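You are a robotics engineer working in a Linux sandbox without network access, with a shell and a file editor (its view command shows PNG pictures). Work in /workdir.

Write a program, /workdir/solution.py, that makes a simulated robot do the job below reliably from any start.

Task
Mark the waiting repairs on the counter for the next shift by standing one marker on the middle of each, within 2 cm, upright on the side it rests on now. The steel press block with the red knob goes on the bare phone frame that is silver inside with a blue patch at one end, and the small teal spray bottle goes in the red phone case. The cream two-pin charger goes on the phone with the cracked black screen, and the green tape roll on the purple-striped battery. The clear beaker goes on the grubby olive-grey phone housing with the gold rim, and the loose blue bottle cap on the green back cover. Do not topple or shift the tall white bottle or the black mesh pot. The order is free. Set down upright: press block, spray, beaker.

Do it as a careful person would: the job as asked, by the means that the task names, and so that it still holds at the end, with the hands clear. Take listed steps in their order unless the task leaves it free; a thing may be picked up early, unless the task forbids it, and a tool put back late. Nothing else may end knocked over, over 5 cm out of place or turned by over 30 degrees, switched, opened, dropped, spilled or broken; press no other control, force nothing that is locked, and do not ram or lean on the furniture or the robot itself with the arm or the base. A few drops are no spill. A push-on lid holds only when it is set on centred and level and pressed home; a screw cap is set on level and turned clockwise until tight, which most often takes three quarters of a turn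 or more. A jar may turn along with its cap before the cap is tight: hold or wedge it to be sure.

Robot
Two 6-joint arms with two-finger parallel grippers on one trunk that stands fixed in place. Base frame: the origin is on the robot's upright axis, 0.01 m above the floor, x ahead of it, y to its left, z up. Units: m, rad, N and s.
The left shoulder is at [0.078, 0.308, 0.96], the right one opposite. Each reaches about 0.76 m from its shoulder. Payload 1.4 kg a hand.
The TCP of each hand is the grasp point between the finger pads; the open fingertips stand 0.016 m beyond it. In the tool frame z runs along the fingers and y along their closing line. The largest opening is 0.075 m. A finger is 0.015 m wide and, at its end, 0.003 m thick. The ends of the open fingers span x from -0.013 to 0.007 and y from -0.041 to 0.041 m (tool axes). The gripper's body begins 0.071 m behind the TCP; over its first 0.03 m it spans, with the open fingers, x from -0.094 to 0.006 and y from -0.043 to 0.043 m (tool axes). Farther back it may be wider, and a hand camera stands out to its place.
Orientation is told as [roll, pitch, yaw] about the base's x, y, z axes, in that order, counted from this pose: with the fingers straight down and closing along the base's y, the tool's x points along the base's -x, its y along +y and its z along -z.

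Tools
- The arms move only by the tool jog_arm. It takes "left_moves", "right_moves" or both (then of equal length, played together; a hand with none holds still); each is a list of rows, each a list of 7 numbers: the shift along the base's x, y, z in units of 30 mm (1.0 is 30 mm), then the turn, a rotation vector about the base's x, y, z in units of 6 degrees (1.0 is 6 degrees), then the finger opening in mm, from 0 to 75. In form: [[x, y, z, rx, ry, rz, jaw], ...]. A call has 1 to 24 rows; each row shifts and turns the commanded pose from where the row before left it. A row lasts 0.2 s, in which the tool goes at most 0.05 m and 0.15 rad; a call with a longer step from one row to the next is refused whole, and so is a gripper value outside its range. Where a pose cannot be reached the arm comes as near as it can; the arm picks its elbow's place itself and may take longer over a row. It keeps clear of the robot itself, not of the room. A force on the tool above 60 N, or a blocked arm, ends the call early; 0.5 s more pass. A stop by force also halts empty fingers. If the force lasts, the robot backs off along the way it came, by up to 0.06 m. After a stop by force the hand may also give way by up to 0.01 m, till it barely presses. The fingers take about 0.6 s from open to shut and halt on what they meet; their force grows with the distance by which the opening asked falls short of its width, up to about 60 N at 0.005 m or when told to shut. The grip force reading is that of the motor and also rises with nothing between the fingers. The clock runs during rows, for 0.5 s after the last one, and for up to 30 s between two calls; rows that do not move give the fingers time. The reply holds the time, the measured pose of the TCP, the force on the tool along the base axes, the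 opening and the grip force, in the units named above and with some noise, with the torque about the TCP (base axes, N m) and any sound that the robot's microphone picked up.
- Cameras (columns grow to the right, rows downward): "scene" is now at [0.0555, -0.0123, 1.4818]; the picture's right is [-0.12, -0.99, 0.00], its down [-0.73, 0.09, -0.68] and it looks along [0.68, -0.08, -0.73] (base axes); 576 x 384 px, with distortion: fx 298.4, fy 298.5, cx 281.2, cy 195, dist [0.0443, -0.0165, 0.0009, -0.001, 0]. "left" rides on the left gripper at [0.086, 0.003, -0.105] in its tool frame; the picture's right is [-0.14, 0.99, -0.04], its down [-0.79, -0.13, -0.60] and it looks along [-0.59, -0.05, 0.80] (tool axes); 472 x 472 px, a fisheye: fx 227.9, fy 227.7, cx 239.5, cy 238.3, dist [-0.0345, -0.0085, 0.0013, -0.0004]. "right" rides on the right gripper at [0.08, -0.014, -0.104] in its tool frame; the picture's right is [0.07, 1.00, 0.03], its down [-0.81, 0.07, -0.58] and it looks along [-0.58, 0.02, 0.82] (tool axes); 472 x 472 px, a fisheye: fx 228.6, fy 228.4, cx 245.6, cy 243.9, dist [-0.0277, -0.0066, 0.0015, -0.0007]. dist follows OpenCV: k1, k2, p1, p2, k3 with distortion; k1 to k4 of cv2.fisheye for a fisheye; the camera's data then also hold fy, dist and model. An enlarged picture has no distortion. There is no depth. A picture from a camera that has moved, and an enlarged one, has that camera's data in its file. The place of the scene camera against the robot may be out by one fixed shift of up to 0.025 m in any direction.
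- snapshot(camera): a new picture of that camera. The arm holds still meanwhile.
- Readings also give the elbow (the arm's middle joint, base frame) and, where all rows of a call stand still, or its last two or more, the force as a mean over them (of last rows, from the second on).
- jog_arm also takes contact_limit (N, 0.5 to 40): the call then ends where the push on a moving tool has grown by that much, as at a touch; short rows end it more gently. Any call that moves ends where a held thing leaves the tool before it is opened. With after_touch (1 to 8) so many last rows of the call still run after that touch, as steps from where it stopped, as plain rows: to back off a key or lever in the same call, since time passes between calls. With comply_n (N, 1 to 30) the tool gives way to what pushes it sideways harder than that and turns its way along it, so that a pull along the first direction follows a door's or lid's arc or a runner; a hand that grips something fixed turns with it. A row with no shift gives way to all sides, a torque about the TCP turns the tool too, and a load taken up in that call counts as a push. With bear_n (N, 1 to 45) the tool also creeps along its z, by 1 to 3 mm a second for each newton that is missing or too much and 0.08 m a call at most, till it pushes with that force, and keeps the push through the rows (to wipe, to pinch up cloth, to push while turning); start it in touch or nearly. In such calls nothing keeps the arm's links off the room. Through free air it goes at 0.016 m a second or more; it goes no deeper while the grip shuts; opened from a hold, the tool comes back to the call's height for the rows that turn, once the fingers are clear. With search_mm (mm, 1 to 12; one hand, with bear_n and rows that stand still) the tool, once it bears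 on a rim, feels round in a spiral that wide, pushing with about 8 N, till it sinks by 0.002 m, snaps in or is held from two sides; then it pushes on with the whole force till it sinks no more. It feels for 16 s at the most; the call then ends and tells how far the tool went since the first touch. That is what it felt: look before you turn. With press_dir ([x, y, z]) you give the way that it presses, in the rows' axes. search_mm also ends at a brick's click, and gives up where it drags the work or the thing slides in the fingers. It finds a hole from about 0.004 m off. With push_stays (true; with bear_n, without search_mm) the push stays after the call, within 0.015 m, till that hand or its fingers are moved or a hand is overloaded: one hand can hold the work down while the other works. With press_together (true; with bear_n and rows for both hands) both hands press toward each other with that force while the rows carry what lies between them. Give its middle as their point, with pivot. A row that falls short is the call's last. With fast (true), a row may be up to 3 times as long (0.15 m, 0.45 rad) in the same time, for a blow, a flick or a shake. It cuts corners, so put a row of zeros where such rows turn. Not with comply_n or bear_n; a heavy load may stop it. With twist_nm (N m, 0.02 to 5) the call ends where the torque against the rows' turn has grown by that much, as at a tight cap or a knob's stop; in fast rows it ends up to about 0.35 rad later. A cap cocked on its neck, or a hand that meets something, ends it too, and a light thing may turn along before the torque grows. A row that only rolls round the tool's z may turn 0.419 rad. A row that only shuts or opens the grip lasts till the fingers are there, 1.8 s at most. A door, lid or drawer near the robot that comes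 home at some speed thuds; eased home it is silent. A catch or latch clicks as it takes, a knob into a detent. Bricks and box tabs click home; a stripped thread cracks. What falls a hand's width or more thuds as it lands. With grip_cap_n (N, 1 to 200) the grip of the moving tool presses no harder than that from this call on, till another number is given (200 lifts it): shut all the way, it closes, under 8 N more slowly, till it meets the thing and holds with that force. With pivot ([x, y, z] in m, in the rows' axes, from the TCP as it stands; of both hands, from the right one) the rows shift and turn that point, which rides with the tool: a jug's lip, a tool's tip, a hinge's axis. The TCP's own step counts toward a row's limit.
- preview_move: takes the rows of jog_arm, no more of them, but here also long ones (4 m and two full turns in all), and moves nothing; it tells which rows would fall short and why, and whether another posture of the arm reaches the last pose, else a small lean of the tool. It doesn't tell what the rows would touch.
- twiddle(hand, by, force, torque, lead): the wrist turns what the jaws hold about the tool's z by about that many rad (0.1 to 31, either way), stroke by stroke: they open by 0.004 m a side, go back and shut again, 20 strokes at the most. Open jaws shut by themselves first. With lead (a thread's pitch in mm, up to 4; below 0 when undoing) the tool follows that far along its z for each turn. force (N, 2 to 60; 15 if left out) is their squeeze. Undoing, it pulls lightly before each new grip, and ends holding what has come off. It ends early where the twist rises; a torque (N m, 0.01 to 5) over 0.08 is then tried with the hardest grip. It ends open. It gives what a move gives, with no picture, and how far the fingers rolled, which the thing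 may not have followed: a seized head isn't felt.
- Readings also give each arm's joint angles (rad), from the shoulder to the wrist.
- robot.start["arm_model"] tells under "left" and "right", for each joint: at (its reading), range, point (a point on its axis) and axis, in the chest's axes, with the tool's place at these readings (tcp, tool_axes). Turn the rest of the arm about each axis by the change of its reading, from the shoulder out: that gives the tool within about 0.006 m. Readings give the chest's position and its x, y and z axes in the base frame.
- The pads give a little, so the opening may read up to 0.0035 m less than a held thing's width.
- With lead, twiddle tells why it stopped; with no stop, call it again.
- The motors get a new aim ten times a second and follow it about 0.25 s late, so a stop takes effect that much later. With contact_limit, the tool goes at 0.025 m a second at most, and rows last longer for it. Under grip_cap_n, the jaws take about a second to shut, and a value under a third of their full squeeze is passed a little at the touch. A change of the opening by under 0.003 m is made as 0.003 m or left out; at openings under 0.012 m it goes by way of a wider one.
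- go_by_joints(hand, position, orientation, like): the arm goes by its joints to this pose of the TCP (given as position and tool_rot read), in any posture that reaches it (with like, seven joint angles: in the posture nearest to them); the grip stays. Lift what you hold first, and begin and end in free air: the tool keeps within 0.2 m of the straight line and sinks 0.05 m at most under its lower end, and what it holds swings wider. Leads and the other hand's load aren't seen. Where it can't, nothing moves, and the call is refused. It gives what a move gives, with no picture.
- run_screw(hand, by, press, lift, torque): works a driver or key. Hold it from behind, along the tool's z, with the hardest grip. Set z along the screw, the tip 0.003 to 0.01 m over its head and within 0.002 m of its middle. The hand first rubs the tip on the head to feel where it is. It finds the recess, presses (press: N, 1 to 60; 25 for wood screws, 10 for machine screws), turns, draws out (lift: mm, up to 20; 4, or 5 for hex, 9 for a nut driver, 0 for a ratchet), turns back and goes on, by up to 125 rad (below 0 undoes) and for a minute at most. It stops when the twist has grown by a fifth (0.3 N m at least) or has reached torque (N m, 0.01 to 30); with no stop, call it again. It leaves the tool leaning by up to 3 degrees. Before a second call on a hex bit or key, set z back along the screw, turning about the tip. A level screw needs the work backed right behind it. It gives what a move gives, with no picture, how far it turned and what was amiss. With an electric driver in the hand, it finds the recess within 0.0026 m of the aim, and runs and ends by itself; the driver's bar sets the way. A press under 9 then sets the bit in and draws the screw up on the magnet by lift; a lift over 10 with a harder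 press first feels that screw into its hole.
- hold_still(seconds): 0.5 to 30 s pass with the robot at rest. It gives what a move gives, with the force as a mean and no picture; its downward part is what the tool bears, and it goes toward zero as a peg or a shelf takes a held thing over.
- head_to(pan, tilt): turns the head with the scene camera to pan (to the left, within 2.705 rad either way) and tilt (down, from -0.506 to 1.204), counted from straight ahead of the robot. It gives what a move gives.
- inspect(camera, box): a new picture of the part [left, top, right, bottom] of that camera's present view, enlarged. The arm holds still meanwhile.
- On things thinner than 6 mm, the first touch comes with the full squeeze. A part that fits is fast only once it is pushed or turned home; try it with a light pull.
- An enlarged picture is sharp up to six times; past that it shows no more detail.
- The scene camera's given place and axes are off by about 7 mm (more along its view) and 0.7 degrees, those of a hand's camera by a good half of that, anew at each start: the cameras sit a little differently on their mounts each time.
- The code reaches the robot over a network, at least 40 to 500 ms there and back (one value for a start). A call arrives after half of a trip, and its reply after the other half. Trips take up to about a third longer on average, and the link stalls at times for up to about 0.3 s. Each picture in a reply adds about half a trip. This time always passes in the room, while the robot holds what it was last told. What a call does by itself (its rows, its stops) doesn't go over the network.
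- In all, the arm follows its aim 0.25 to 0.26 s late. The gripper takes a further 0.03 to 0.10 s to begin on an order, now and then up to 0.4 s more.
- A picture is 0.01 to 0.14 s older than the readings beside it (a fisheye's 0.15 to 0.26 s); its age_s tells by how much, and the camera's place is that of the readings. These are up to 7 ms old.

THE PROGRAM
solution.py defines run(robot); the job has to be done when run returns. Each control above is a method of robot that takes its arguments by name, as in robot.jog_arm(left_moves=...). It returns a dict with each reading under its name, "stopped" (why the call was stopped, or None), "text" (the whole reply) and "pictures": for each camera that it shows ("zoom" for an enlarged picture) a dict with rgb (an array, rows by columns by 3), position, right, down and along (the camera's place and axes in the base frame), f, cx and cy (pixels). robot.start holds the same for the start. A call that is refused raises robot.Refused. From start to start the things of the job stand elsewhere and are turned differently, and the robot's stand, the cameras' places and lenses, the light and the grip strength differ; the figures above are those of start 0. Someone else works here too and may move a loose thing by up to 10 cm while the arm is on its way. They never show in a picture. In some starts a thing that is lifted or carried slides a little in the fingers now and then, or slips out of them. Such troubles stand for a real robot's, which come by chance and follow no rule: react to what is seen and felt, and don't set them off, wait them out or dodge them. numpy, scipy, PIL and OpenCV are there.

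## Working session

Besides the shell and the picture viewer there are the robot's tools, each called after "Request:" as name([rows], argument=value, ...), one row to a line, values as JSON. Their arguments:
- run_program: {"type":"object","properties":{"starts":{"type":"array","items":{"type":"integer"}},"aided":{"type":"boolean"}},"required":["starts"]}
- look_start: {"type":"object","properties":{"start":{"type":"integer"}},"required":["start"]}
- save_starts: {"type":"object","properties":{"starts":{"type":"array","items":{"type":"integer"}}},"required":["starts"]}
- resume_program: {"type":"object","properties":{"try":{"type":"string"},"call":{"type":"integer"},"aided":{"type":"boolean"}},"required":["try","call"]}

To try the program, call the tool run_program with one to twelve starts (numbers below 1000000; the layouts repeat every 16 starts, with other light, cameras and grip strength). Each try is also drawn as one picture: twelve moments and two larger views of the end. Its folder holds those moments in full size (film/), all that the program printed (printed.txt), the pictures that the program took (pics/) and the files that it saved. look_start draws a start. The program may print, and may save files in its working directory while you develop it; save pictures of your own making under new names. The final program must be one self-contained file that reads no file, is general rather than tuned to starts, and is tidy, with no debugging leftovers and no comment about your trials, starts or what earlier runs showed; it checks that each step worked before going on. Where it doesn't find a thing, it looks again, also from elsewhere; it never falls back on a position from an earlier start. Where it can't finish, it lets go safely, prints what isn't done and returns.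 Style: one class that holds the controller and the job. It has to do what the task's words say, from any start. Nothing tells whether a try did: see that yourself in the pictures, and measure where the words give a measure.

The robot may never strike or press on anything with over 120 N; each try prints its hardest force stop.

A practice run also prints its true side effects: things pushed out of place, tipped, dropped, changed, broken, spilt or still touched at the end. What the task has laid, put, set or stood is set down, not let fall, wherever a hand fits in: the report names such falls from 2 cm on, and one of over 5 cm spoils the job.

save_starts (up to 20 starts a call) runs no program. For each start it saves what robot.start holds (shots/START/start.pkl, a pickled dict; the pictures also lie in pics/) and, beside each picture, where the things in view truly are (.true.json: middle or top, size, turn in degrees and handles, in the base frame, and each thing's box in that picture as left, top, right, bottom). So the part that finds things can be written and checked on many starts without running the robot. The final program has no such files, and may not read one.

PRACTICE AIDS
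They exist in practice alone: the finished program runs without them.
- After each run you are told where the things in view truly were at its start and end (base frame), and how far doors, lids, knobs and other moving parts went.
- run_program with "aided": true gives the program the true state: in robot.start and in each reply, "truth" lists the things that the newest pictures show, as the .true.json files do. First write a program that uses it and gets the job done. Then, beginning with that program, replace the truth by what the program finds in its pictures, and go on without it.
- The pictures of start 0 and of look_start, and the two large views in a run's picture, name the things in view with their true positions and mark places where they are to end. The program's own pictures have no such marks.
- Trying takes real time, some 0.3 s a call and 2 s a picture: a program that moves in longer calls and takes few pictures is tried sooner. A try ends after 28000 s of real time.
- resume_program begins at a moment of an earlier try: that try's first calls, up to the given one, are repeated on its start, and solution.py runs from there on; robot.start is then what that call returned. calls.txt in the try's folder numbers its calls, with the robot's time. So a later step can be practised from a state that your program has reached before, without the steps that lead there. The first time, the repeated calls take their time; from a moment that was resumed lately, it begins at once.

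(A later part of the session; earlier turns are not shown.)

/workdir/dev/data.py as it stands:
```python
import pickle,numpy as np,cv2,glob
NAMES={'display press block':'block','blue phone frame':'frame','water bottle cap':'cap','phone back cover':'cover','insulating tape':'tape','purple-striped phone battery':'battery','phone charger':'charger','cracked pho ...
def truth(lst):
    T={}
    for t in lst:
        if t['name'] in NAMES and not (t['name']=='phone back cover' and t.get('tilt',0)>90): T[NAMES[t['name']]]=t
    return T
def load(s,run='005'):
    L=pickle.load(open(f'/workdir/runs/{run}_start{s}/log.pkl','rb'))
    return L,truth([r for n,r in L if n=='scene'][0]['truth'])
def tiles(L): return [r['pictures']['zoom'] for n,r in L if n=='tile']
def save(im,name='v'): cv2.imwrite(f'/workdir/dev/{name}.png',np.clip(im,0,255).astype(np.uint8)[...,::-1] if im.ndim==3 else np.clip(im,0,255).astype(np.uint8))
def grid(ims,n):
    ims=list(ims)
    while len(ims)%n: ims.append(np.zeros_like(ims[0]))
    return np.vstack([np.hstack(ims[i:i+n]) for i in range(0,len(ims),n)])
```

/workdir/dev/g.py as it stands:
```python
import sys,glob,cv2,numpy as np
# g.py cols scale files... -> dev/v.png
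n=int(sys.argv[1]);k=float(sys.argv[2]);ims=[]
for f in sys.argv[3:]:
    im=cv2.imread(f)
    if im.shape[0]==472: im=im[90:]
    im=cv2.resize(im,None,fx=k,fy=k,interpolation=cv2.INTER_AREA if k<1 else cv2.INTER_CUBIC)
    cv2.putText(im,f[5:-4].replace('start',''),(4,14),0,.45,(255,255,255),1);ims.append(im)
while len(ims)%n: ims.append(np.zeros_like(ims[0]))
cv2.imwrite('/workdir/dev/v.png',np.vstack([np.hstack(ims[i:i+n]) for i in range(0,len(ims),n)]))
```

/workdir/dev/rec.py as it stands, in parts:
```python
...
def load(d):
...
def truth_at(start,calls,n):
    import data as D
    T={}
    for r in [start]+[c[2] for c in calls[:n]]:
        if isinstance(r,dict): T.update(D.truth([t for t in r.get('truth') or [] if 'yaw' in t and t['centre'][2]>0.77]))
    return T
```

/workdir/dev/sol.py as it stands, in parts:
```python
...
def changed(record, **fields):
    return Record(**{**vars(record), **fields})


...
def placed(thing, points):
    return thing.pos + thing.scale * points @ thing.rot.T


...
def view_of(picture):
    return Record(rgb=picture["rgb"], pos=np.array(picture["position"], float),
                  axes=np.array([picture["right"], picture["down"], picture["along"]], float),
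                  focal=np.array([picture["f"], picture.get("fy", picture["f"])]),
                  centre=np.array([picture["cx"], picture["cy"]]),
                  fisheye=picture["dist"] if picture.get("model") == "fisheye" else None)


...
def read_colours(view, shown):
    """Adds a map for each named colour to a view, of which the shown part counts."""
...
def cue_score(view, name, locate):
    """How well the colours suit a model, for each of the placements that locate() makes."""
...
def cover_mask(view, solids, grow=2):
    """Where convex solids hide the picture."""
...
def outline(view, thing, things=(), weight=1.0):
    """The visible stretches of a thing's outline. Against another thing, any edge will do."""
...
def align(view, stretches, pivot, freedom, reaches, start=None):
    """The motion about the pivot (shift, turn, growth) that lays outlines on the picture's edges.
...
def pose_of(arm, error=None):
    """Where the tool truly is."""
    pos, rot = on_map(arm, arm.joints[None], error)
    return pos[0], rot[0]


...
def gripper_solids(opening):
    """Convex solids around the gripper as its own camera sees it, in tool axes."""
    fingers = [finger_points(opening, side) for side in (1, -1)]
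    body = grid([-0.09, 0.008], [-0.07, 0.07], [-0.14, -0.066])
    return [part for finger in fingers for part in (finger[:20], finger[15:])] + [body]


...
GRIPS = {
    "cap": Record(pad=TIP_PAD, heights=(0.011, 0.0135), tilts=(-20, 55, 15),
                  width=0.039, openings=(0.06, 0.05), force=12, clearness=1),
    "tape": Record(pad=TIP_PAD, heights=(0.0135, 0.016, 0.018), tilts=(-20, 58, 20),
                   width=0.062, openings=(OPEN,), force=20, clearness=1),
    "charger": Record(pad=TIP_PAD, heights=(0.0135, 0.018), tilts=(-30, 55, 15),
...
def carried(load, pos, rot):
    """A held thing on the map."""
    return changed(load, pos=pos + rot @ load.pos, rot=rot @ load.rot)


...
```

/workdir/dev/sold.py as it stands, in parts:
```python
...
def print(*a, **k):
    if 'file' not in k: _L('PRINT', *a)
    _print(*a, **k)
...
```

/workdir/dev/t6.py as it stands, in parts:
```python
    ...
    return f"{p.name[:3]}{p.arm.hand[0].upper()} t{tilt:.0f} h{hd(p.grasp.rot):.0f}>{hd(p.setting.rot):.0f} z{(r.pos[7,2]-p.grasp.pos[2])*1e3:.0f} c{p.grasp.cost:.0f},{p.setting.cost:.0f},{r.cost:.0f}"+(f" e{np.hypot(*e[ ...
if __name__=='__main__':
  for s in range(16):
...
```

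```bash
cd /workdir && cp -r src dev/src_v2; grep -n 'PRINT\|miss \|STOPPED\|TEXT\|REFUSED\|PICK' runs/011_start1/log.txt runs/011_start9/log.txt | cut -c1-200; awk '/PICK beaker/,/SURVEY/' runs/011_start9/log.txt | cut -c1-210
```

```text
runs/011_start1/log.txt:10:[15]    miss bea149 tap170 cap104 spr176 cha207 blo94 TRUE bea144 tap170 cap102 spr175 cha209 blo93
runs/011_start1/log.txt:12:[15] PICK beaker
runs/011_start1/log.txt:66:[56]    miss bea5 tap170 cap104 spr175 cha208 blo94 TRUE bea7 tap170 cap102 spr175 cha209 blo93
runs/011_start1/log.txt:68:[56] PICK tape
runs/011_start1/log.txt:134:[107]    miss bea5 tap3 cap104 spr176 cha208 blo94 TRUE bea7 tap3 cap102 spr175 cha209 blo93
runs/011_start1/log.txt:136:[107] PICK cap
runs/011_start1/log.txt:190:[149]    miss bea5 tap3 cap3 spr176 cha208 blo94 TRUE bea7 tap3 cap3 spr175 cha209 blo93
runs/011_start1/log.txt:192:[149] PICK spray
runs/011_start1/log.txt:254:[196]    miss bea5 tap3 cap3 spr0 cha208 blo94 TRUE bea7 tap3 cap3 spr0 cha209 blo93
runs/011_start1/log.txt:256:[196] PICK charger
runs/011_start1/log.txt:311:[236]    miss bea5 tap3 cap3 spr0 cha6 blo94 TRUE bea7 tap3 cap3 spr0 cha8 blo93
runs/011_start1/log.txt:313:[236] PICK block
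runs/011_start1/log.txt:379:[280]    miss bea5 tap3 cap3 spr0 cha6 blo1 TRUE bea7 tap3 cap3 spr0 cha8 blo1
runs/011_start1/log.txt:380:[280] PRINT All six markers stand on their repairs.
runs/011_start9/log.txt:10:[15]    miss bea152 tap115 cap87 spr219 cha224 blo101 TRUE bea150 tap115 cap85 spr218 cha226 blo101
runs/011_start9/log.txt:12:[15] PICK beaker
runs/011_start9/log.txt:71:[59]    miss bea8 tap115 cap87 spr219 cha224 blo101 TRUE bea9 tap115 cap85 spr218 cha226 blo101
runs/011_start9/log.txt:73:[59] PICK tape
runs/011_start9/log.txt:123:[97]    miss bea8 tap2 cap87 spr219 cha224 blo101 TRUE bea9 tap2 cap85 spr218 cha226 blo101
runs/011_start9/log.txt:125:[97] PICK cap
runs/011_start9/log.txt:176:[136]    miss bea8 tap2 cap1 spr219 cha224 blo101 TRUE bea9 tap2 cap1 spr218 cha226 blo101
runs/011_start9/log.txt:178:[136] PICK spray
runs/011_start9/log.txt:239:[182]    miss bea8 tap2 cap1 spr2 cha224 blo101 TRUE bea9 tap2 cap1 spr2 cha226 blo101
runs/011_start9/log.txt:241:[182] PICK charger
runs/011_start9/log.txt:295:[221]    miss bea8 tap2 cap1 spr2 cha3 blo101 TRUE bea9 tap2 cap1 spr2 cha2 blo101
runs/011_start9/log.txt:297:[221] PICK block
runs/011_start9/log.txt:358:[270]    miss bea8 tap2 cap1 spr2 cha3 blo3 TRUE bea9 tap2 cap1 spr2 cha2 blo1
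runs/011_start9/log.txt:359:[270] PRINT All six markers stand on their repairs.
[15] PICK beaker
[15]   look_out -0.42106413471107756
[17]      l at[360.3 165.8 258.9] lag[ 0.9 -0.7  5.6] w74.9 g0.0 F[-0.5  0.5 -2.2] el1.46
[18]   reg None d [ -8.5 -17.   -0.8] [ 0.1 -0.6  3.6] sd [16.2 15.6 17.9] bat75 bea42 blo75 bot66 box50 cap98 cas92 cha88 cov87 fra98 hou100 pho100 pot88 spr100 tap66
[18]  plan beaker left tilt24 h-48>8 at[478.7 145.4  78.8] open0.032 cost 0.1,0.0,1.2 err[-0.1 -0.2 -0.  -0.3  1.8 -3.2][-10.2 -18.7  -2.2]
[19]      l at[476.5 145.  201.9] lag[ 2.2  0.4 -3. ] w74.9 g0.0 F[-6.5  0.7 -2.4] el1.04
[20]   reg beaker d [ 0.6 -1.2 -0.5] [-0.1  0.3 -0.3] sd [ 8.  11.  12.3] bat100 bea79 blo70 bot71 box59 cap86 cas88 cha62 cov80 fra100 hou100 pho96 pot72 spr96
[20]  plan beaker left tilt24 h-48>8 at[478.7 145.4  78.8] open0.032 cost 0.1,0.0,1.2 err[-0.2 -0.1 -0.  -0.1  1.6 -3. ][ -8.7 -18.8  -2.1]
[21]      l at[480.  145.  135.2] lag[-1.3  0.4  3.6] w32.4 g0.1 F[ 5.4 -1.8  0.9] el1.32
[22]   reg beaker d [ 0.3 -0.6 -1.3] [-0.1 -0.1 -0.1] sd [4.8 5.7 6.3] bea81 blo68 box46 cap86 cas92 cha52 cov75 fra100 hou85 pho98 pot66 spr87
[23]      l at[478.5 145.  124. ] lag[0.2 0.4 4.9] w32.4 g0.1 F[ 5.  -1.3  1.5] el1.36
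[23]   settle 0.003
[24]      l at[478.8 144.9 130.8] lag[0.1 0.9 5.8] w32.4 g0.0 F[ 2.8 -0.9 -0.3] el1.36
[25]      l at[477.6 144.3  86. ] lag[ 1.2  1.1 -7.1] w32.4 g0.0 F[-0.2  0.5  2.9] el1.53
[26]   reg beaker d [ 0.4  0.5 -0.4] [-0.1 -0.1  0.3] sd [4.5 5.1 5.6] bea76 blo56 box43 cap100 cas64 cha21 cov67 fra100 hou86 pho98 pot76 spr58
[26]   settle
[27]      l at[477.1 146.1  75.8] lag[ 2.6  0.4 -2.2] w32.4 g0.2 F[-3.3  0.4  0.2] el1.52
[28]      l at[479.2 145.7  79. ] lag[ 2.2  0.1 -0.5] w32.4 g0.0 F[-3.4 -0.4 -1.2] el1.51
[29]      l at[479.2 145.7  79. ] lag[ 2.2  0.1 -0.5] w5.8 g20.9 F[-4.1 -0.3  0.3] el1.51
[29] DELIVER housing
[29]   carry
[30]      l at[474.  147.1  91.6] lag[ 5.2 -1.4 13.4] w5.8 g20.7 F[-0.4 -0.5 -3. ] el1.45 foot13.1 tilt1.9
[30]   settle 0.004
[31]      l at[481.9 144.9 116.5] lag[ 1.7 -0.5 10.2] w5.8 g20.4 F[ 3.9 -1.8 -0.9] el1.38 foot37.4 tilt0.2
[32]      l at[479.2 145.7 109.5] lag[ 1.8 -0.5  9.1] w5.8 g20.6 F[ 5.3 -2.  -0.1] el1.43 foot30.4 tilt0.3
[33]   inhand [-0.7 -0.  -0.8] [ 0.   0.3 -0. ] {'beaker': 0.46153846153846156}
[33]   load l at[479.2 145.7 109.5] lag[ 1.8 -0.5  9.1] w5.8 g20.6 F[ 5.3 -2.  -0.1] el1.43 foot30.4 tilt0.3 TRUE foot 29 tilt 3
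[33]   reg housing d [-1.1 -0.8 -4.2] [-0.1 -0.7 -0. ] sd [3.  3.5 3.9] blo59 box38 cap100 cha10 cov71 fra95 hou82 pho75 pot70 spr86
[33]   carry
[34]      l at[462.3 278.3 102.2] lag[0.8 1.9 6.1] w5.8 g20.2 F[ 4.  -1.3 -1.1] el1.67 foot23.1 tilt0.6
[35]   inhand [-0.6 -0.  -0.9] [ 0.   0.2 -0. ] {'beaker': 0.5384615384615384}
[35]   load l at[462.3 278.3 102.2] lag[0.8 1.9 6.1] w5.8 g20.2 F[ 4.  -1.3 -1.1] el1.67 foot24.2 tilt0.8 TRUE foot 26 tilt 3
[35]   reg housing d [-1.9 -2.1  5.4] [ 0.3 -0.3  0.3] sd [7.7 8.6 9.3] bat100 blo80 bot69 cas87 fra100 hou97 pho100 pot57 spr100
[35]   carry
[36]      l at[459.7 301.6 103.9] lag[0.6 1.2 3.3] w2.9 g23.2 F[2.  0.  0.5] el1.69 foot26.0 tilt0.1
[37]   inhand [1.1 0.  0.9] [-0.  -0.6  0. ] {'beaker': 0.05128205128205128}
[37]   load l at[459.7 301.6 103.9] lag[0.6 1.2 3.3] w2.9 g23.2 F[2.  0.  0.5] el1.69 foot26.0 tilt0.1 TRUE foot 3 tilt 0
[37]   reg housing d [-0.6 -0.2 -0.4] [-0.3  0.5  0. ] sd [2.6 3.  3.2] blo78 bot42 cas90 fra95 hou98 pho100
[37]   carry
[38]      l at[462.7 302.1 101.8] lag[-2.   0.8 -8.6] w2.9 g23.5 F[ 4.3 -0.2  6.3] el1.71 foot24.2 tilt0.9
[38]   settle 0.003
[39]      l at[463.5 302.7 102.2] lag[ -5.8   1.1 -17.3] w2.9 g23.7 F[1.9 0.  7.7] el1.73 foot24.6 tilt2.0
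[40]      l at[464.3 303.  101.3] lag[-10.7   0.9 -24.7] w2.9 g22.4 F[-4.5 -1.2  7.2] el1.72 foot23.6 tilt1.7
[40]   set_down 0.8863123956871565
[41]      l at[464.3 303.  101.3] lag[-10.9   0.9 -27.7] w2.9 g22.9 F[-2.6 -0.3  8.3] el1.72 foot23.6 tilt1.7
[42]      l at[464.3 303.  101.3] lag[-11.1   0.9 -30.6] w2.9 g22.7 F[-3.1 -0.1 10.4] el1.72 foot23.6 tilt1.7
[43]      l at[468.7 303.3 101.1] lag[-15.7   0.6 -33.4] w2.9 g23.4 F[-1.7 -0.2 11.8] el1.72 foot23.6 tilt2.7
[44]      l at[473.3 303.5 101.4] lag[-20.5   0.3 -36.6] w2.9 g23.5 F[-1.4  0.  13.3] el1.72 foot24.1 tilt3.9
[45]      l at[477.2 304.  100.5] lag[-24.6  -0.2 -38.7] w2.9 g22.4 F[-0.8  0.6 13.3] el1.73 foot23.4 tilt4.9
[46]      l at[478.  304.1 100.9] lag[-25.7  -0.3 -42. ] w2.9 g23.5 F[-0.6  0.2 15.3] el1.73 foot23.9 tilt5.2
[47]      l at[478.9 304.1 100.9] lag[-26.8  -0.4 -45. ] w2.9 g22.9 F[-0.1 -0.8 16.2] el1.74 foot24.0 tilt5.6
[48]      l at[483.8 304.4 100.7] lag[-31.9  -0.7 -47.7] w2.9 g23.3 F[-0.6 -0.1 14. ] el1.75 foot24.2 tilt7.0
[49]      l at[478.8 304.1 101.1] lag[-25.4  -0.3 -26.8] w2.9 g24.0 F[-3.4 -1.1  5.7] el1.73 foot24.0 tilt5.3
[49]   let_go
[50]      l at[461.  303.1  83.6] lag[-7.5  0.8 -9.5] w32.0 g0.1 F[-1.5  0.3  1.2] el1.75
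[50] WITHDRAW beaker
[51]      l at[461.2 303.2 185.8] lag[-0.2 -0.1  7.8] w32.0 g0.1 F[-0.2 -0.2 -2.4] el1.38
[52]      l at[315.5 295.1 200.2] lag[-2.8  0.6  1.4] w32.0 g0.0 F[3.  0.9 0.5] el1.55
[59] SURVEY cpu37 mem317 level 0.8054 missing set() spr96/100 blo95/96 cap100/100 tap100/83 bot100/100 pot78/65 cas92/94 cov93/92 bat92/100 fra77/99 hou85/92 box76/81 pho100/99 cha87/87 bea86/85
```

View /workdir/runs/011_start9/film.png

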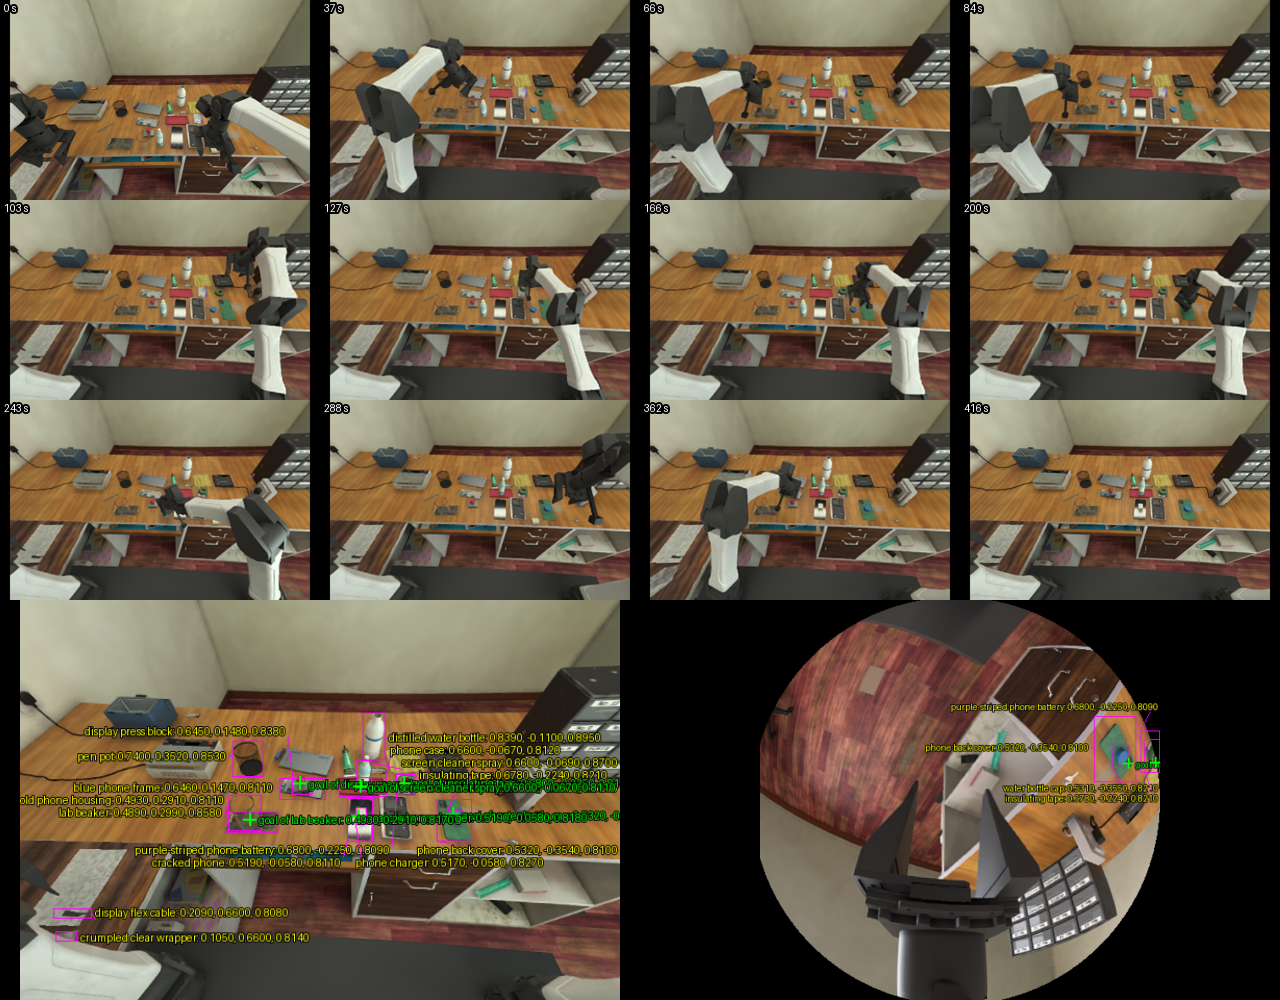

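```bash
cd /workdir && ls runs/011_start9/o03* && python dev/g.py 3 1.2 runs/011_start9/o033_load.png runs/011_start9/o035_load.png runs/011_start9/o037_load.png; cat dev/rec.py
```

```text
runs/011_start9/o033_load.png
runs/011_start9/o033_reg_housing.png
runs/011_start9/o035_load.png
runs/011_start9/o035_reg_housing.png
runs/011_start9/o037_load.png
runs/011_start9/o037_reg_housing.png
import pickle,sys,glob,numpy as np
sys.path.insert(0,'/workdir/dev')
np.set_printoptions(precision=1,suppress=True,linewidth=220)
def load(d):
    f=open(f'/workdir/runs/{d}/rec.pkl','rb');start=pickle.load(f);calls=[];states=[];lags=[]
    while True:
        try: e=pickle.load(f)
        except Exception: break
        if e[0]=='state': states.append((e[1],*e[2]))
        elif e[0]=='lag': lags.append((e[1],*e[2]))
        else: calls.append(e)
    return start,calls,states,lags
class Fake:
    class Refused(Exception): pass
    def __init__(s,start,calls,at=0): s.start=start;s._c=calls;s._i=at
    def __getattr__(s,n):
        def call(**kw):
            name,k,r=s._c[s._i];assert name==n,(name,n,s._i);s._i+=1;return r
        return call
def me_at(S,start,calls,st):
    import copy
    kind,n,vars_,a,k=copy.deepcopy(st)
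    me=S.RepairMarker(Fake(start,calls,n));blank=[vars(x) for x in me.arms];vars(me).update(vars_)
    for x,b in zip(me.arms,blank):
        for key in b: vars(x).setdefault(key,b[key])
    return me,a,k
def truth_at(start,calls,n):
    import data as D
    T={}
    for r in [start]+[c[2] for c in calls[:n]]:
        if isinstance(r,dict): T.update(D.truth([t for t in r.get('truth') or [] if 'yaw' in t and t['centre'][2]>0.77]))
    return T
```

View /workdir/dev/v.png

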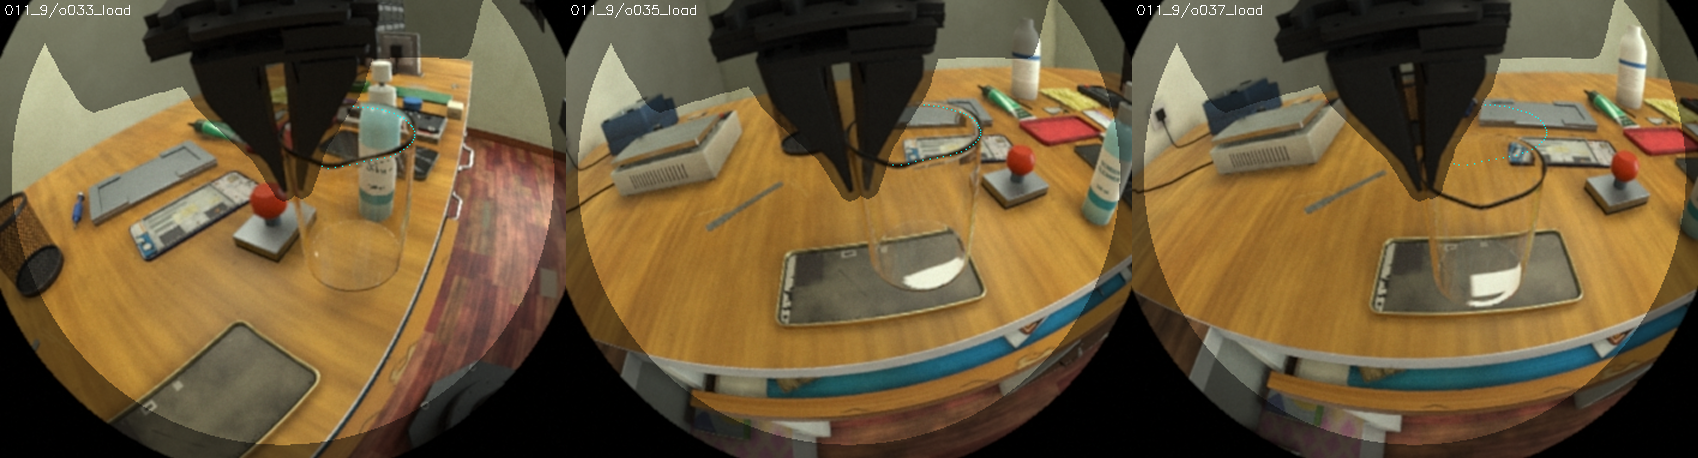

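```bash
cd /workdir && cat > dev/t13.py <<'E'
import re,glob,sys,numpy as np
rows=[]
for f in sorted(glob.glob('runs/01[0-9]_*/log.txt')+glob.glob('runs/009_*/log.txt')):
    phase=''
    for l in open(f):
        m=re.match(r'\[(\d+)\] +(PICK|DELIVER|WITHDRAW|set_down|let_go)( \w+)?',l)
        if m:
            phase=m[2]
            if phase=='PICK': nm=m[3]
        m=re.match(r'\[(\d+)\] +[lr] at\[(.*?)\] lag\[(.*?)\] w(\S+) g\S+ F\[(.*?)\] el(\S+)',l)
        if m and phase:
            at,lag,F=(np.array(m[i].split(),float) for i in (2,3,5))
            rows.append((lag[2],F[2],float(m[6]),at[2],phase,nm,f.split('/')[1],m[1]))
for ph in ('PICK','DELIVER','set_down','let_go','WITHDRAW'):
    r=sorted(x for x in rows if x[4]==ph); print(ph,len(r))
    for x in r[:9]: print('  ',x)
E
python dev/t13.py | sed 's/np.float64//g'; python - <<'E'
import sys;sys.path.insert(0,'/workdir/dev')
import rec
s,c,st,l=rec.load('011_start9')
print(c[35][0],c[35][1]);print(c[35][2]['text']); print(c[33][2]['t'],c[34][2].keys())
E
```

```text
PICK 1047
   ((-15.0), (5.7), 1.14, (21.7), 'PICK', ' cap', '009_start7', '124')
   ((-14.4), (4.9), 0.82, (21.9), 'PICK', ' cap', '009_start8', '138')
   ((-14.2), (-0.1), 0.35, (25.0), 'PICK', ' tape', '009_start4', '265')
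   ((-14.0), (6.2), 1.02, (31.0), 'PICK', ' charger', '009_start3', '198')
   ((-13.3), (3.4), 0.59, (24.4), 'PICK', ' tape', '009_start6', '82')
   ((-13.1), (5.2), 0.96, (22.3), 'PICK', ' cap', '009_start4', '96')
   ((-13.0), (4.2), 1.45, (23.9), 'PICK', ' cap', '009_start6', '120')
   ((-12.6), (2.0), 1.08, (72.8), 'PICK', ' tape', '009_start7', '62')
   ((-12.6), (4.8), 1.06, (21.4), 'PICK', ' cap', '009_start2', '120')
DELIVER 135
   ((-24.7), (7.2), 1.72, (101.3), 'DELIVER', ' beaker', '011_start9', '40')
   ((-20.0), (3.1), 0.71, (54.2), 'DELIVER', ' block', '011_start9', '251')
   ((-17.7), (3.7), 0.71, (54.5), 'DELIVER', ' block', '011_start9', '250')
   ((-17.3), (7.7), 1.73, (102.2), 'DELIVER', ' beaker', '011_start9', '39')
   ((-15.5), (3.6), 0.69, (56.3), 'DELIVER', ' block', '011_start9', '249')
   ((-11.4), (1.3), 0.7, (56.2), 'DELIVER', ' block', '011_start9', '248')
   ((-9.0), (0.9), 0.3, (42.5), 'DELIVER', ' tape', '011_start1', '86')
   ((-8.6), (6.3), 1.71, (101.8), 'DELIVER', ' beaker', '011_start9', '38')
   ((-7.5), (1.5), 0.71, (56.5), 'DELIVER', ' block', '011_start9', '247')
set_down 88
   ((-47.7), (14.0), 1.75, (100.7), 'set_down', ' beaker', '011_start9', '48')
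   ((-45.0), (16.2), 1.74, (100.9), 'set_down', ' beaker', '011_start9', '47')
   ((-42.5), (9.4), 0.78, (52.8), 'set_down', ' block', '011_start9', '259')
   ((-42.0), (15.3), 1.73, (100.9), 'set_down', ' beaker', '011_start9', '46')
   ((-39.2), (8.0), 0.75, (52.5), 'set_down', ' block', '011_start9', '258')
   ((-38.7), (13.3), 1.73, (100.5), 'set_down', ' beaker', '011_start9', '45')
   ((-37.5), (7.6), 0.75, (53.8), 'set_down', ' block', '011_start9', '257')
   ((-36.6), (13.3), 1.72, (101.4), 'set_down', ' beaker', '011_start9', '44')
   ((-33.8), (7.6), 0.73, (53.1), 'set_down', ' block', '011_start9', '256')
let_go 12
   ((-12.4), (1.9), 0.74, (43.1), 'let_go', ' block', '011_start9', '261')
   ((-9.5), (1.2), 1.75, (83.6), 'let_go', ' beaker', '011_start9', '50')
   ((-4.4), (0.4), 1.0, (23.9), 'let_go', ' cap', '011_start9', '127')
   ((-4.4), (1.0), 0.93, (26.8), 'let_go', ' charger', '011_start9', '212')
   ((-3.9), (-0.1), 1.02, (21.2), 'let_go', ' cap', '011_start1', '140')
   ((-3.9), (1.4), 0.38, (36.8), 'let_go', ' tape', '011_start1', '98')
   ((-3.6), (-0.2), 0.81, (43.5), 'let_go', ' charger', '011_start1', '227')
   ((-1.9), (-0.1), 0.69, (33.3), 'let_go', ' tape', '011_start9', '88')
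   ((-0.4), (0.5), 1.42, (82.4), 'let_go', ' beaker', '011_start1', '47')
WITHDRAW 141
   ((-12.7), (-1.4), 0.69, (205.5), 'WITHDRAW', ' spray', '009_start3', '164')
   ((-8.0), (-0.3), 0.62, (202.7), 'WITHDRAW', ' spray', '009_start7', '166')
   ((-7.6), (-0.4), 0.46, (208.6), 'WITHDRAW', ' cap', '011_start1', '141')
   ((-7.0), (-0.2), 0.36, (200.0), 'WITHDRAW', ' spray', '009_start6', '166')
   ((-5.1), (0.8), 0.32, (196.1), 'WITHDRAW', ' charger', '009_start7', '209')
   ((-5.0), (0.2), 1.14, (21.2), 'WITHDRAW', ' cap', '009_start7', '126')
   ((-5.0), (0.4), 0.59, (26.4), 'WITHDRAW', ' tape', '009_start6', '84')
   ((-4.1), (-2.1), 0.94, (206.5), 'WITHDRAW', ' beaker', '011_start1', '48')
   ((-4.1), (-0.7), 0.81, (23.3), 'WITHDRAW', ' cap', '009_start8', '140')
jog_arm {'left_moves': [[-0.004243782817779189, 0.09960042760344123, -0.21596342232415022, -0.0074213510727992585, 0.10174029785321763, 0.12397207920726339, 0.0], [-0.013637705064658187, 0.3611018446304885, -0.0009294559737305086, -0.012173611627611746, -0.023985710516412646, 0.5818343152491796, 0.0], [-0.013683981610409143, 0.3608227900443295, -0.0009626942988708957, -0.01249370670415794, -0.023937103161303666, 0.5818295369676274, 0.0], [0.0, 0.0, 0.0, 0.0, 0.0, 0.0, 0.0], [0.0, 0.0, 0.0, 0.0, 0.0, 0.0, 0.0]]}
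t: 69.1
left_position: [0.4693, 0.3215, 0.9099]
left_tool_rot: [-0.009, -0.398, 0.068]
left_wrist_force: [2.0, 0.0, 0.5]
left_mean force: [2.74, -0.08, -0.14]
left_torque: [0.03, 0.04, -0.03]
left_gripper_width: 0.0029
left_grip_force: 23.2
left_joint angles: [-0.056, 0.356, 0.0, 1.689, 0.696, 1.567, 0.012]
left_elbow: [0.1721, 0.3061, 1.207]
right_position: [0.1694, -0.5391, 1.0102]
right_tool_rot: [-0.005, -0.007, -1.138]
right_wrist_force: [-1.1, 3.8, -2.8]
right_mean force: [-0.98, 3.61, -2.15]
right_torque: [-0.08, 0.01, 0.0]
right_gripper_width: 0.0749
right_grip_force: 0.1
right_joint angles: [-1.138, 0.131, 0.0, 1.564, 1.44, 1.576, -0.002]
right_elbow: [0.083, -0.35, 1.222]
left joints allow a turn about the tool's z of: [2.094, -2.094]
chest position: [0.0002, 0.0001, 0.96]
chest axes: [[1.0, 0.0, 0.0], [0.0, 1.0, 0.0], [0.0, 0.0, 1.0]]
head pan, tilt: [0.051, 0.922]
65.5 dict_keys(['stopped', 'text', 'taken', 'truth', 'pictures'])
```

```bash
cd /workdir && awk '/PICK block/,/SURVEY/' runs/011_start9/log.txt | cut -c1-200 | tail -48;  awk '/DELIVER frame/,/SURVEY/' runs/011_start1/log.txt | cut -c1-200; python dev/g.py 3 1.1 runs/011_start9/o2[34]*_load.png
```

```text
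[231]      l at[538.5 107.1  43.3] lag[-2.3  0.7 -7.4] w56.2 g0.2 F[ 0.3 -0.1  1.9] el1.52
[232]   reg block d [ 1.2 -0.3 -0.3] [ 0.1 -0.3  0.1] sd [3.6 4.4 5. ] bat69 blo75 box79 cas87 cha100 cov100 fra99 hou98 pho100 pot36 spr100 tap70
[232]   settle
[233]      l at[537.6 107.6  38.9] lag[-3.9  1.  -8.2] w56.2 g0.0 F[0.5 0.1 1.8] el1.53
[234]      l at[534.7 109.2  35.2] lag[-2.5 -0.3 -6.5] w56.2 g0.0 F[-3.3  0.1  0.7] el1.53
[235]      l at[534.6 108.7  35.2] lag[-0.9 -1.2 -5.4] w56.2 g0.1 F[-4.   0.8  0.3] el1.53
[236]      l at[534.4 107.6  34.4] lag[ 0.9 -0.9 -3.4] w56.2 g0.0 F[-4.4  1.3  1.4] el1.53
[237]      l at[537.1 106.5  36.1] lag[ 0.   0.4 -2.7] w56.2 g0.1 F[-2.5  0.   0.5] el1.52
[238]      l at[537.3 107.   36.1] lag[-1.1  1.3 -2.8] w56.2 g0.1 F[-0.2 -1.   1. ] el1.52
[239]      l at[536.8 107.5  35.4] lag[-0.6  0.7 -2.2] w30.6 g44.3 F[ 2.  -1.   1.8] el1.53
[239] DELIVER frame
[239]   carry
[240]      l at[529.7 108.4  47.1] lag[ 7.1 -0.9 14.3] w30.2 g41.5 F[ 0.  -0.4  0.2] el1.49 foot11.5 tilt2.0
[240]   settle 0.004
[241]      l at[536.  107.8  66.2] lag[ 7.2 -0.9 18.5] w30.2 g41.6 F[ 1.3  0.3 -3.4] el1.45 foot30.7 tilt0.9
[242]   inhand [ 0.8 -0.   0.3] [ 0. -0. -0.] {'block': 0.475}
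[242]   load l at[536.  107.8  66.2] lag[ 7.2 -0.9 18.5] w30.2 g41.6 F[ 1.3  0.3 -3.4] el1.45 foot30.7 tilt0.9 TRUE foot 19 tilt 1
[242]   reg frame d [-0.7 -0.1 -0.5] [-0.1  0.1 -0.1] sd [3.1 3.9 4.4] bat96 box88 cas81 cha100 cov100 fra100 hou100 pho100 pot45 spr81 tap74
[242]   carry
[243]      l at[633.5 128.   66.9] lag[4.7 1.5 3. ] w30.2 g41.8 F[-4.   0.6 -1. ] el0.67 foot31.5 tilt0.3
[244]   inhand [0.2 0.  0. ] [-0.  0. -0.] {'block': 0.0625}
[244]   load l at[633.5 128.   66.9] lag[4.7 1.5 3. ] w30.2 g41.8 F[-4.   0.6 -1. ] el0.67 foot31.5 tilt0.3 TRUE foot 20 tilt 2
[244]   reg frame d [-0.8 -2.7  1.7] [ 0.2 -0.1  0.2] sd [ 8.9 14.6 16.3] bat100 bot67 box94 cas85 fra100 pho86 pot30 spr62 tap66
[244]   carry
[245]      l at[633.5 128.1  59.1] lag[ 4.8  1.4 -0.2] w30.2 g41.6 F[-2.6  0.4  0.7] el0.71 foot23.7 tilt0.1
[245]   settle 0.003
[246]      l at[635.3 130.2  55.9] lag[ 4.9  0.8 -3.1] w30.2 g41.4 F[-4.4 -0.1  0.4] el0.71 foot20.5 tilt0.2
[247]      l at[637.2 129.7  56.5] lag[ 2.9  0.6 -7.5] w30.2 g41.4 F[ 0.7 -0.1  1.5] el0.71 foot21.2 tilt0.7
[248]      l at[639.1 128.8  56.2] lag[ -0.9   1.3 -11.4] w30.2 g41.6 F[-4.5  0.8  1.3] el0.70 foot20.8 tilt1.0
[249]      l at[639.1 128.5  56.3] lag[ -4.8   2.2 -15.5] w30.2 g41.8 F[ 2.5 -0.2  3.6] el0.69 foot20.9 tilt0.9
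[250]      l at[640.4 128.2  54.5] lag[-10.    3.5 -17.7] w30.2 g41.7 F[ 7.3 -2.7  3.7] el0.71 foot19.2 tilt1.4
[251]      l at[640.3 128.2  54.2] lag[-15.2   4.8 -20. ] w30.2 g42.0 F[ 5.8 -1.7  3.1] el0.71 foot18.9 tilt1.4
[251]   set_down 0.8468170786298087
[252]      l at[640.2 128.2  54.2] lag[-15.2   4.8 -22.9] w30.2 g41.7 F[ 7.1 -1.7  4.9] el0.72 foot18.9 tilt1.5
[253]      l at[640.5 128.2  54. ] lag[-15.5   4.8 -25.8] w30.2 g41.5 F[ 8.8 -2.7  6.9] el0.72 foot18.7 tilt1.6
[254]      l at[640.5 128.2  54.2] lag[-15.7   4.9 -28.9] w30.2 g42.2 F[ 9.6 -2.7  6.8] el0.73 foot18.9 tilt1.7
[255]      l at[640.3 128.2  53. ] lag[-15.6   4.9 -30.8] w30.2 g42.2 F[ 5.6 -2.4  7. ] el0.73 foot17.7 tilt1.6
[256]      l at[641.  128.1  53.1] lag[-16.3   5.  -33.8] w30.2 g41.7 F[ 6.4 -2.   7.6] el0.73 foot17.8 tilt1.8
[257]      l at[642.2 127.7  53.8] lag[-17.7   5.4 -37.5] w30.2 g41.3 F[ 4.8 -1.1  7.6] el0.75 foot18.6 tilt2.4
[258]      l at[643.7 127.4  52.5] lag[-19.3   5.8 -39.2] w30.2 g41.8 F[ 4.8 -2.1  8. ] el0.75 foot17.3 tilt2.7
[259]      l at[643.7 127.3  52.8] lag[-19.4   5.8 -42.5] w30.2 g42.0 F[ 4.2 -1.1  9.4] el0.78 foot17.6 tilt3.1
[260]      l at[634.9 129.5  52.3] lag[ -9.9   3.5 -21.6] w30.2 g41.4 F[-8.2  1.9  0.7] el0.74 foot16.9 tilt0.4
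[260]   let_go
[261]      l at[628.8 131.3  43.1] lag[ -3.7   1.9 -12.4] w56.2 g0.0 F[-3.5  0.3  1.9] el0.74
[261] WITHDRAW block
[262]      l at[589.6 140.3 180.7] lag[-2.4  0.4  7.5] w56.2 g0.0 F[ 1.2  0.6 -0.7] el0.36
[263]      l at[310.4 215.  200.5] lag[-4.1  2.   0.2] w56.2 g0.1 F[ 4.9 -1.2  1.5] el1.53
[270] SURVEY cpu116 mem334 level 0.8054 missing set() bot100/99 pot79/65 cas90/94 cov92/92 bat52/100 fra71/99 hou84/92 box75/81 pho100/99 bea87/85 tap100/92 cap100/100 spr91/86 cha84/91 blo79/79
[250] DELIVER frame
[250]   carry
[251]      l at[599.8 140.3  38.9] lag[ 9.2 -1.6 21.9] w30.4 g49.8 F[ 0.4  0.  -3.6] el1.51 foot4.1 tilt3.1
[251]   settle 0.004
[252]      l at[609.  138.5  71.9] lag[ 8.1 -1.2 24.3] w30.4 g49.0 F[ 0.   0.2 -4.6] el1.47 foot37.2 tilt0.4
[253]      l at[612.  137.8  72.8] lag[ 5.8 -0.5 15.5] w30.4 g50.6 F[ 4.5 -1.2 -1. ] el1.48 foot38.2 tilt0.8
[254]      l at[609.1 139.3  67.3] lag[ 6.2 -1.4 12.4] w30.4 g50.0 F[ 3.7 -0.7 -1.4] el1.50 foot32.7 tilt0.4
[255]      l at[609.2 138.9  66.4] lag[ 6.4 -1.8  8.5] w30.4 g49.5 F[-0.1  0.5  0.3] el1.50 foot31.9 tilt0.4
[256]      l at[609.5 138.5  66.7] lag[ 6.3 -1.8  4.1] w30.4 g49.8 F[-3.   0.9 -0.4] el1.50 foot32.2 tilt0.5
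[257]      l at[608.6 137.5  60.5] lag[ 7.  -0.8  5.9] w30.4 g49.9 F[-2.7  1.4 -0.6] el1.50 foot25.9 tilt0.1
[258]   inhand [ 0.3 -0.   0.4] [-0.  -0.2  0. ] {'block': 0.5483870967741935}
[258]   load l at[608.6 137.5  60.5] lag[ 7.  -0.8  5.9] w30.4 g49.9 F[-2.7  1.4 -0.6] el1.50 foot25.4 tilt0.1 TRUE foot 24 tilt 0
[258]   reg frame d [ 1.2  2.1 -1.7] [-0.1 -0.3 -0. ] sd [2.4 3.4 4. ] bat71 bot53 box68 cap58 cas82 cha94 cov23 fra93 hou52 pho87 pot54 spr45 tap96
[258]   refine housing [-1.8  2.1  0. ] sup0.84 sc0.11
[258]   carry
[259]      l at[701.6 141.6  57.2] lag[ 4.3 -0.8  6.3] w30.4 g50.0 F[-9.8  1.8 -1.5] el0.61 foot22.0 tilt0.7
[260]   inhand [-0.1 -0.   0.1] [-0.  -0.1 -0. ] {'block': 0.20212765957446807}
[260]   load l at[701.6 141.6  57.2] lag[ 4.3 -0.8  6.3] w30.4 g50.0 F[-9.8  1.8 -1.5] el0.61 foot22.0 tilt0.7 TRUE foot 23 tilt 1
[260]   reg frame d [-1.8 -3.3  3.1] [-0.  -0.4  0.2] sd [ 9.3 16.5 19. ] bat73 bot25 box86 cas75 cov75 fra99 pho93 pot44 spr49 tap85
[260]   carry
[261]      l at[702.6 139.3  43.2] lag[3.3 1.5 9.2] w30.4 g49.7 F[ 8.  -2.1  0.1] el0.61 foot8.0 tilt0.5
[261]   settle 0.003
[262]      l at[700.2 143.7  45.4] lag[ 6.4 -1.3 18.2] w30.4 g49.6 F[ 6.2 -1.2 -2.1] el0.60 foot10.2 tilt1.4
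[263]      l at[703.4 142.   50.2] lag[ 6.2 -2.5 21.1] w30.4 g49.9 F[ 7.8 -2.4 -1.7] el0.60 foot15.1 tilt0.3
[263]   set_down 0.8377094396834914
[264]      l at[702.6 142.2  46.7] lag[ 7.1 -2.7 21.6] w30.4 g49.2 F[ 5.7 -0.7 -1.6] el0.61 foot11.6 tilt0.5
[265]      l at[702.8 142.1  45.6] lag[ 7.  -2.7 19.7] w30.4 g50.1 F[ 8.8 -2.8 -1. ] el0.62 foot10.4 tilt0.4
[266]      l at[703.9 141.8  46.5] lag[ 6.  -2.4 15.8] w30.4 g49.7 F[ 5.9 -1.  -0.4] el0.62 foot11.4 tilt0.2
[267]      l at[706.3 141.2  46. ] lag[ 3.8 -1.8 13.2] w30.4 g49.8 F[ 9.3 -2.2 -0.6] el0.63 foot11.0 tilt0.8
[268]      l at[707.5 140.9  45.8] lag[ 2.6 -1.6 10.4] w30.4 g49.6 F[ 8.3 -2.8 -1.2] el0.64 foot10.8 tilt1.2
[269]      l at[708.9 140.6  44.7] lag[ 1.4 -1.2  8.5] w30.4 g49.9 F[ 9.2 -2.2 -0.2] el0.65 foot9.7 tilt1.7
[270]      l at[703.9 141.9  47.4] lag[ 6.  -2.5 18.4] w30.4 g49.5 F[-12.6   2.8  -2.1] el0.63 foot12.3 tilt0.3
[270]   let_go
[271]      l at[707.5 139.9  54.2] lag[ 2.4 -0.4 11.5] w56.4 g0.0 F[-2.4  0.2 -1.2] el0.62
[271] WITHDRAW block
[272]      l at[675.8 149.5 179.4] lag[-2.3  0.4 13. ] w56.4 g0.2 F[ 2.  -0.2 -1.1] el0.30
[273]      l at[315.3 247.6 208.9] lag[-2.4  0.6  0.9] w56.4 g0.1 F[ 6.  -2.5  2.1] el1.55
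[280] SURVEY cpu103 mem332 level 0.7966 missing set() bot100/98 pot83/74 cas89/96 cov94/89 bat71/100 fra79/98 hou86/95 box74/82 pho97/99 bea76/82 tap100/99 cap100/100 spr90/96 cha99/100 blo79/94
```

View /workdir/dev/v.png

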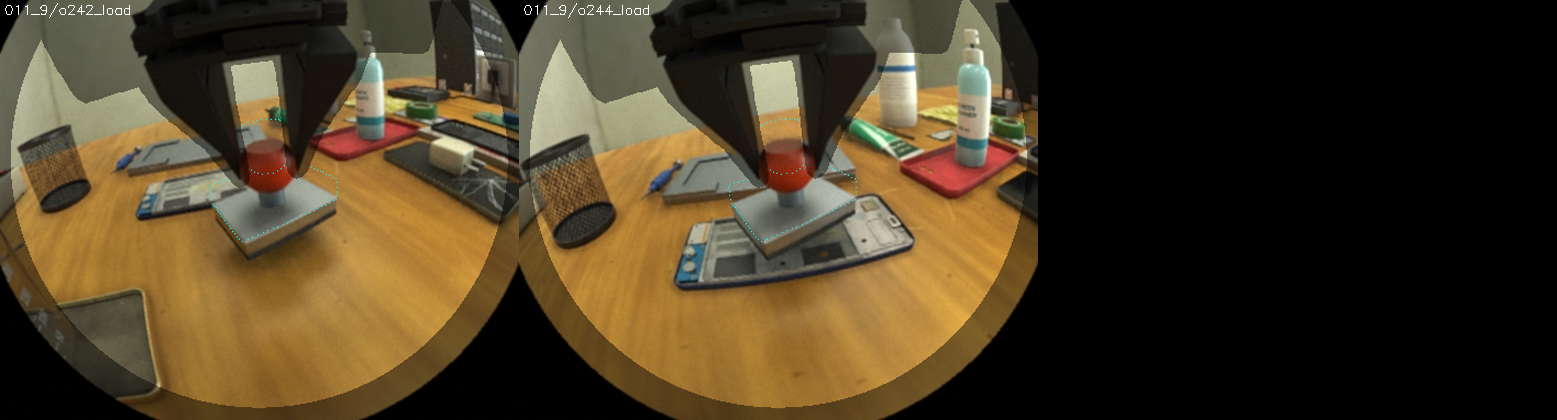

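```bash
cd /workdir && cat > dev/t14.py <<'E'
import sys,pickle,glob,os;sys.path.insert(0,'/workdir/dev')
import rec,numpy as np,sol as S,data as D
out=[]
for d in sys.argv[1:]:
    f=f'/workdir/dev/loads/{d}.pkl'
    if os.path.exists(f): continue
    start,calls,states,_=rec.load(d);out=[]
    for st in states:
        if st[0]!='look': continue
        arm=st[3][0]
        if not arm.load or st[1]>=len(calls) or calls[st[1]][0]!='snapshot': continue
        r=calls[st[1]][2];T=rec.truth_at(start,calls,st[1]+1)
        tt=[t for t in r.get('truth') or [] if D.truth([t]).get(arm.load.name)] if r.get('truth') else []
        case=[t for t in start.get('truth') or [] if t['name']=='phone case']+[t for c in calls[:16] for t in c[2].get('truth') or [] if t['name']=='phone case']
        foot=(tt[0]['foot_top_z'][0]-case[0]['foot_top_z'][0]) if tt else np.nan
        out.append((d,st[1],arm,r['pictures'][arm.hand],st[2]['world'].level,foot,tt[0].get('tilt') if tt else None))
    pickle.dump(out,open(f,'wb'));print(d,len(out))
E
mkdir -p dev/loads; sed -n '/def truth/,/^def /p' dev/data.py; python dev/t14.py 008_start0 009_start{2,3,4,5,6,7,8} 011_start1 011_start9
```

```text
def truth(lst):
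    T={}
    for t in lst:
        if t['name'] in NAMES and not (t['name']=='phone back cover' and t.get('tilt',0)>90): T[NAMES[t['name']]]=t
    return T
def load(s,run='005'):
008_start0 0
009_start2 12
009_start3 12
009_start4 14
009_start5 0
009_start6 12
009_start7 12
009_start8 12
011_start1 15
011_start9 15
```

```bash
cd /workdir && cat > dev/t15.py <<'E'
import sys,pickle,glob,os;sys.path.insert(0,'/workdir/dev')
import rec,numpy as np,sol as S,data as D
import matplotlib;matplotlib.use('Agg');import matplotlib.pyplot as P
L=[x for f in sorted(glob.glob('/workdir/dev/loads/*.pkl')) for x in pickle.load(open(f,'rb'))]
def hv(arm,pic):
    view=S.changed(S.view_of(pic),pos=arm.lens,axes=arm.lens_axes)
    r,c=np.indices(view.rgb.shape[:2]);ins=np.hypot(c-view.centre[0],r-view.centre[1])<228
    return S.read_colours(view,ins&(S.cover_mask(view,S.gripper_solids(arm.width))<.5))
if __name__=='__main__':
  fig,ax=P.subplots(3,6,figsize=(19,9));names=list(S.JOBS)
  sl=np.arange(-0.03,0.031,0.002)
  for d,n,arm,pic,level,foot,tilt in L:
    view=hv(arm,pic);p,R=S.pose_of(arm);ld=arm.load;true=S.carried(ld,p,R).pos[2]-level-foot
    if np.isnan(true): true=0
    cs=[];su=[]
    for s in sl:
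        l=S.changed(ld,pos=ld.pos-s*R[2])
        cs.append(S.cue_score(view,l.name,lambda q:S.placed(l,q)))
        m,sup=S.align(view,S.outline(view,l),np.array(S.GRIPS[l.name].pad),[.0004,.0004,.0004,.005,.01,.005,0],(5,3))
        su.append(sup.get(l.name,0))
    k=names.index(ld.name);x=(sl-true)*1e3
    ax[0,k].plot(x,cs);ax[1,k].plot(x,su);ax[2,k].plot(x,np.add(cs,su));ax[0,k].set_title(ld.name)
  P.tight_layout();P.savefig('/workdir/dev/v.png',dpi=80)
E
python dev/t15.py
```

```text
Traceback (most recent call last):
  File "/workdir/dev/t15.py", line 3, in <module>
    import matplotlib;matplotlib.use('Agg');import matplotlib.pyplot as P
    ^^^^^^^^^^^^^^^^^
ModuleNotFoundError: No module named 'matplotlib'
```

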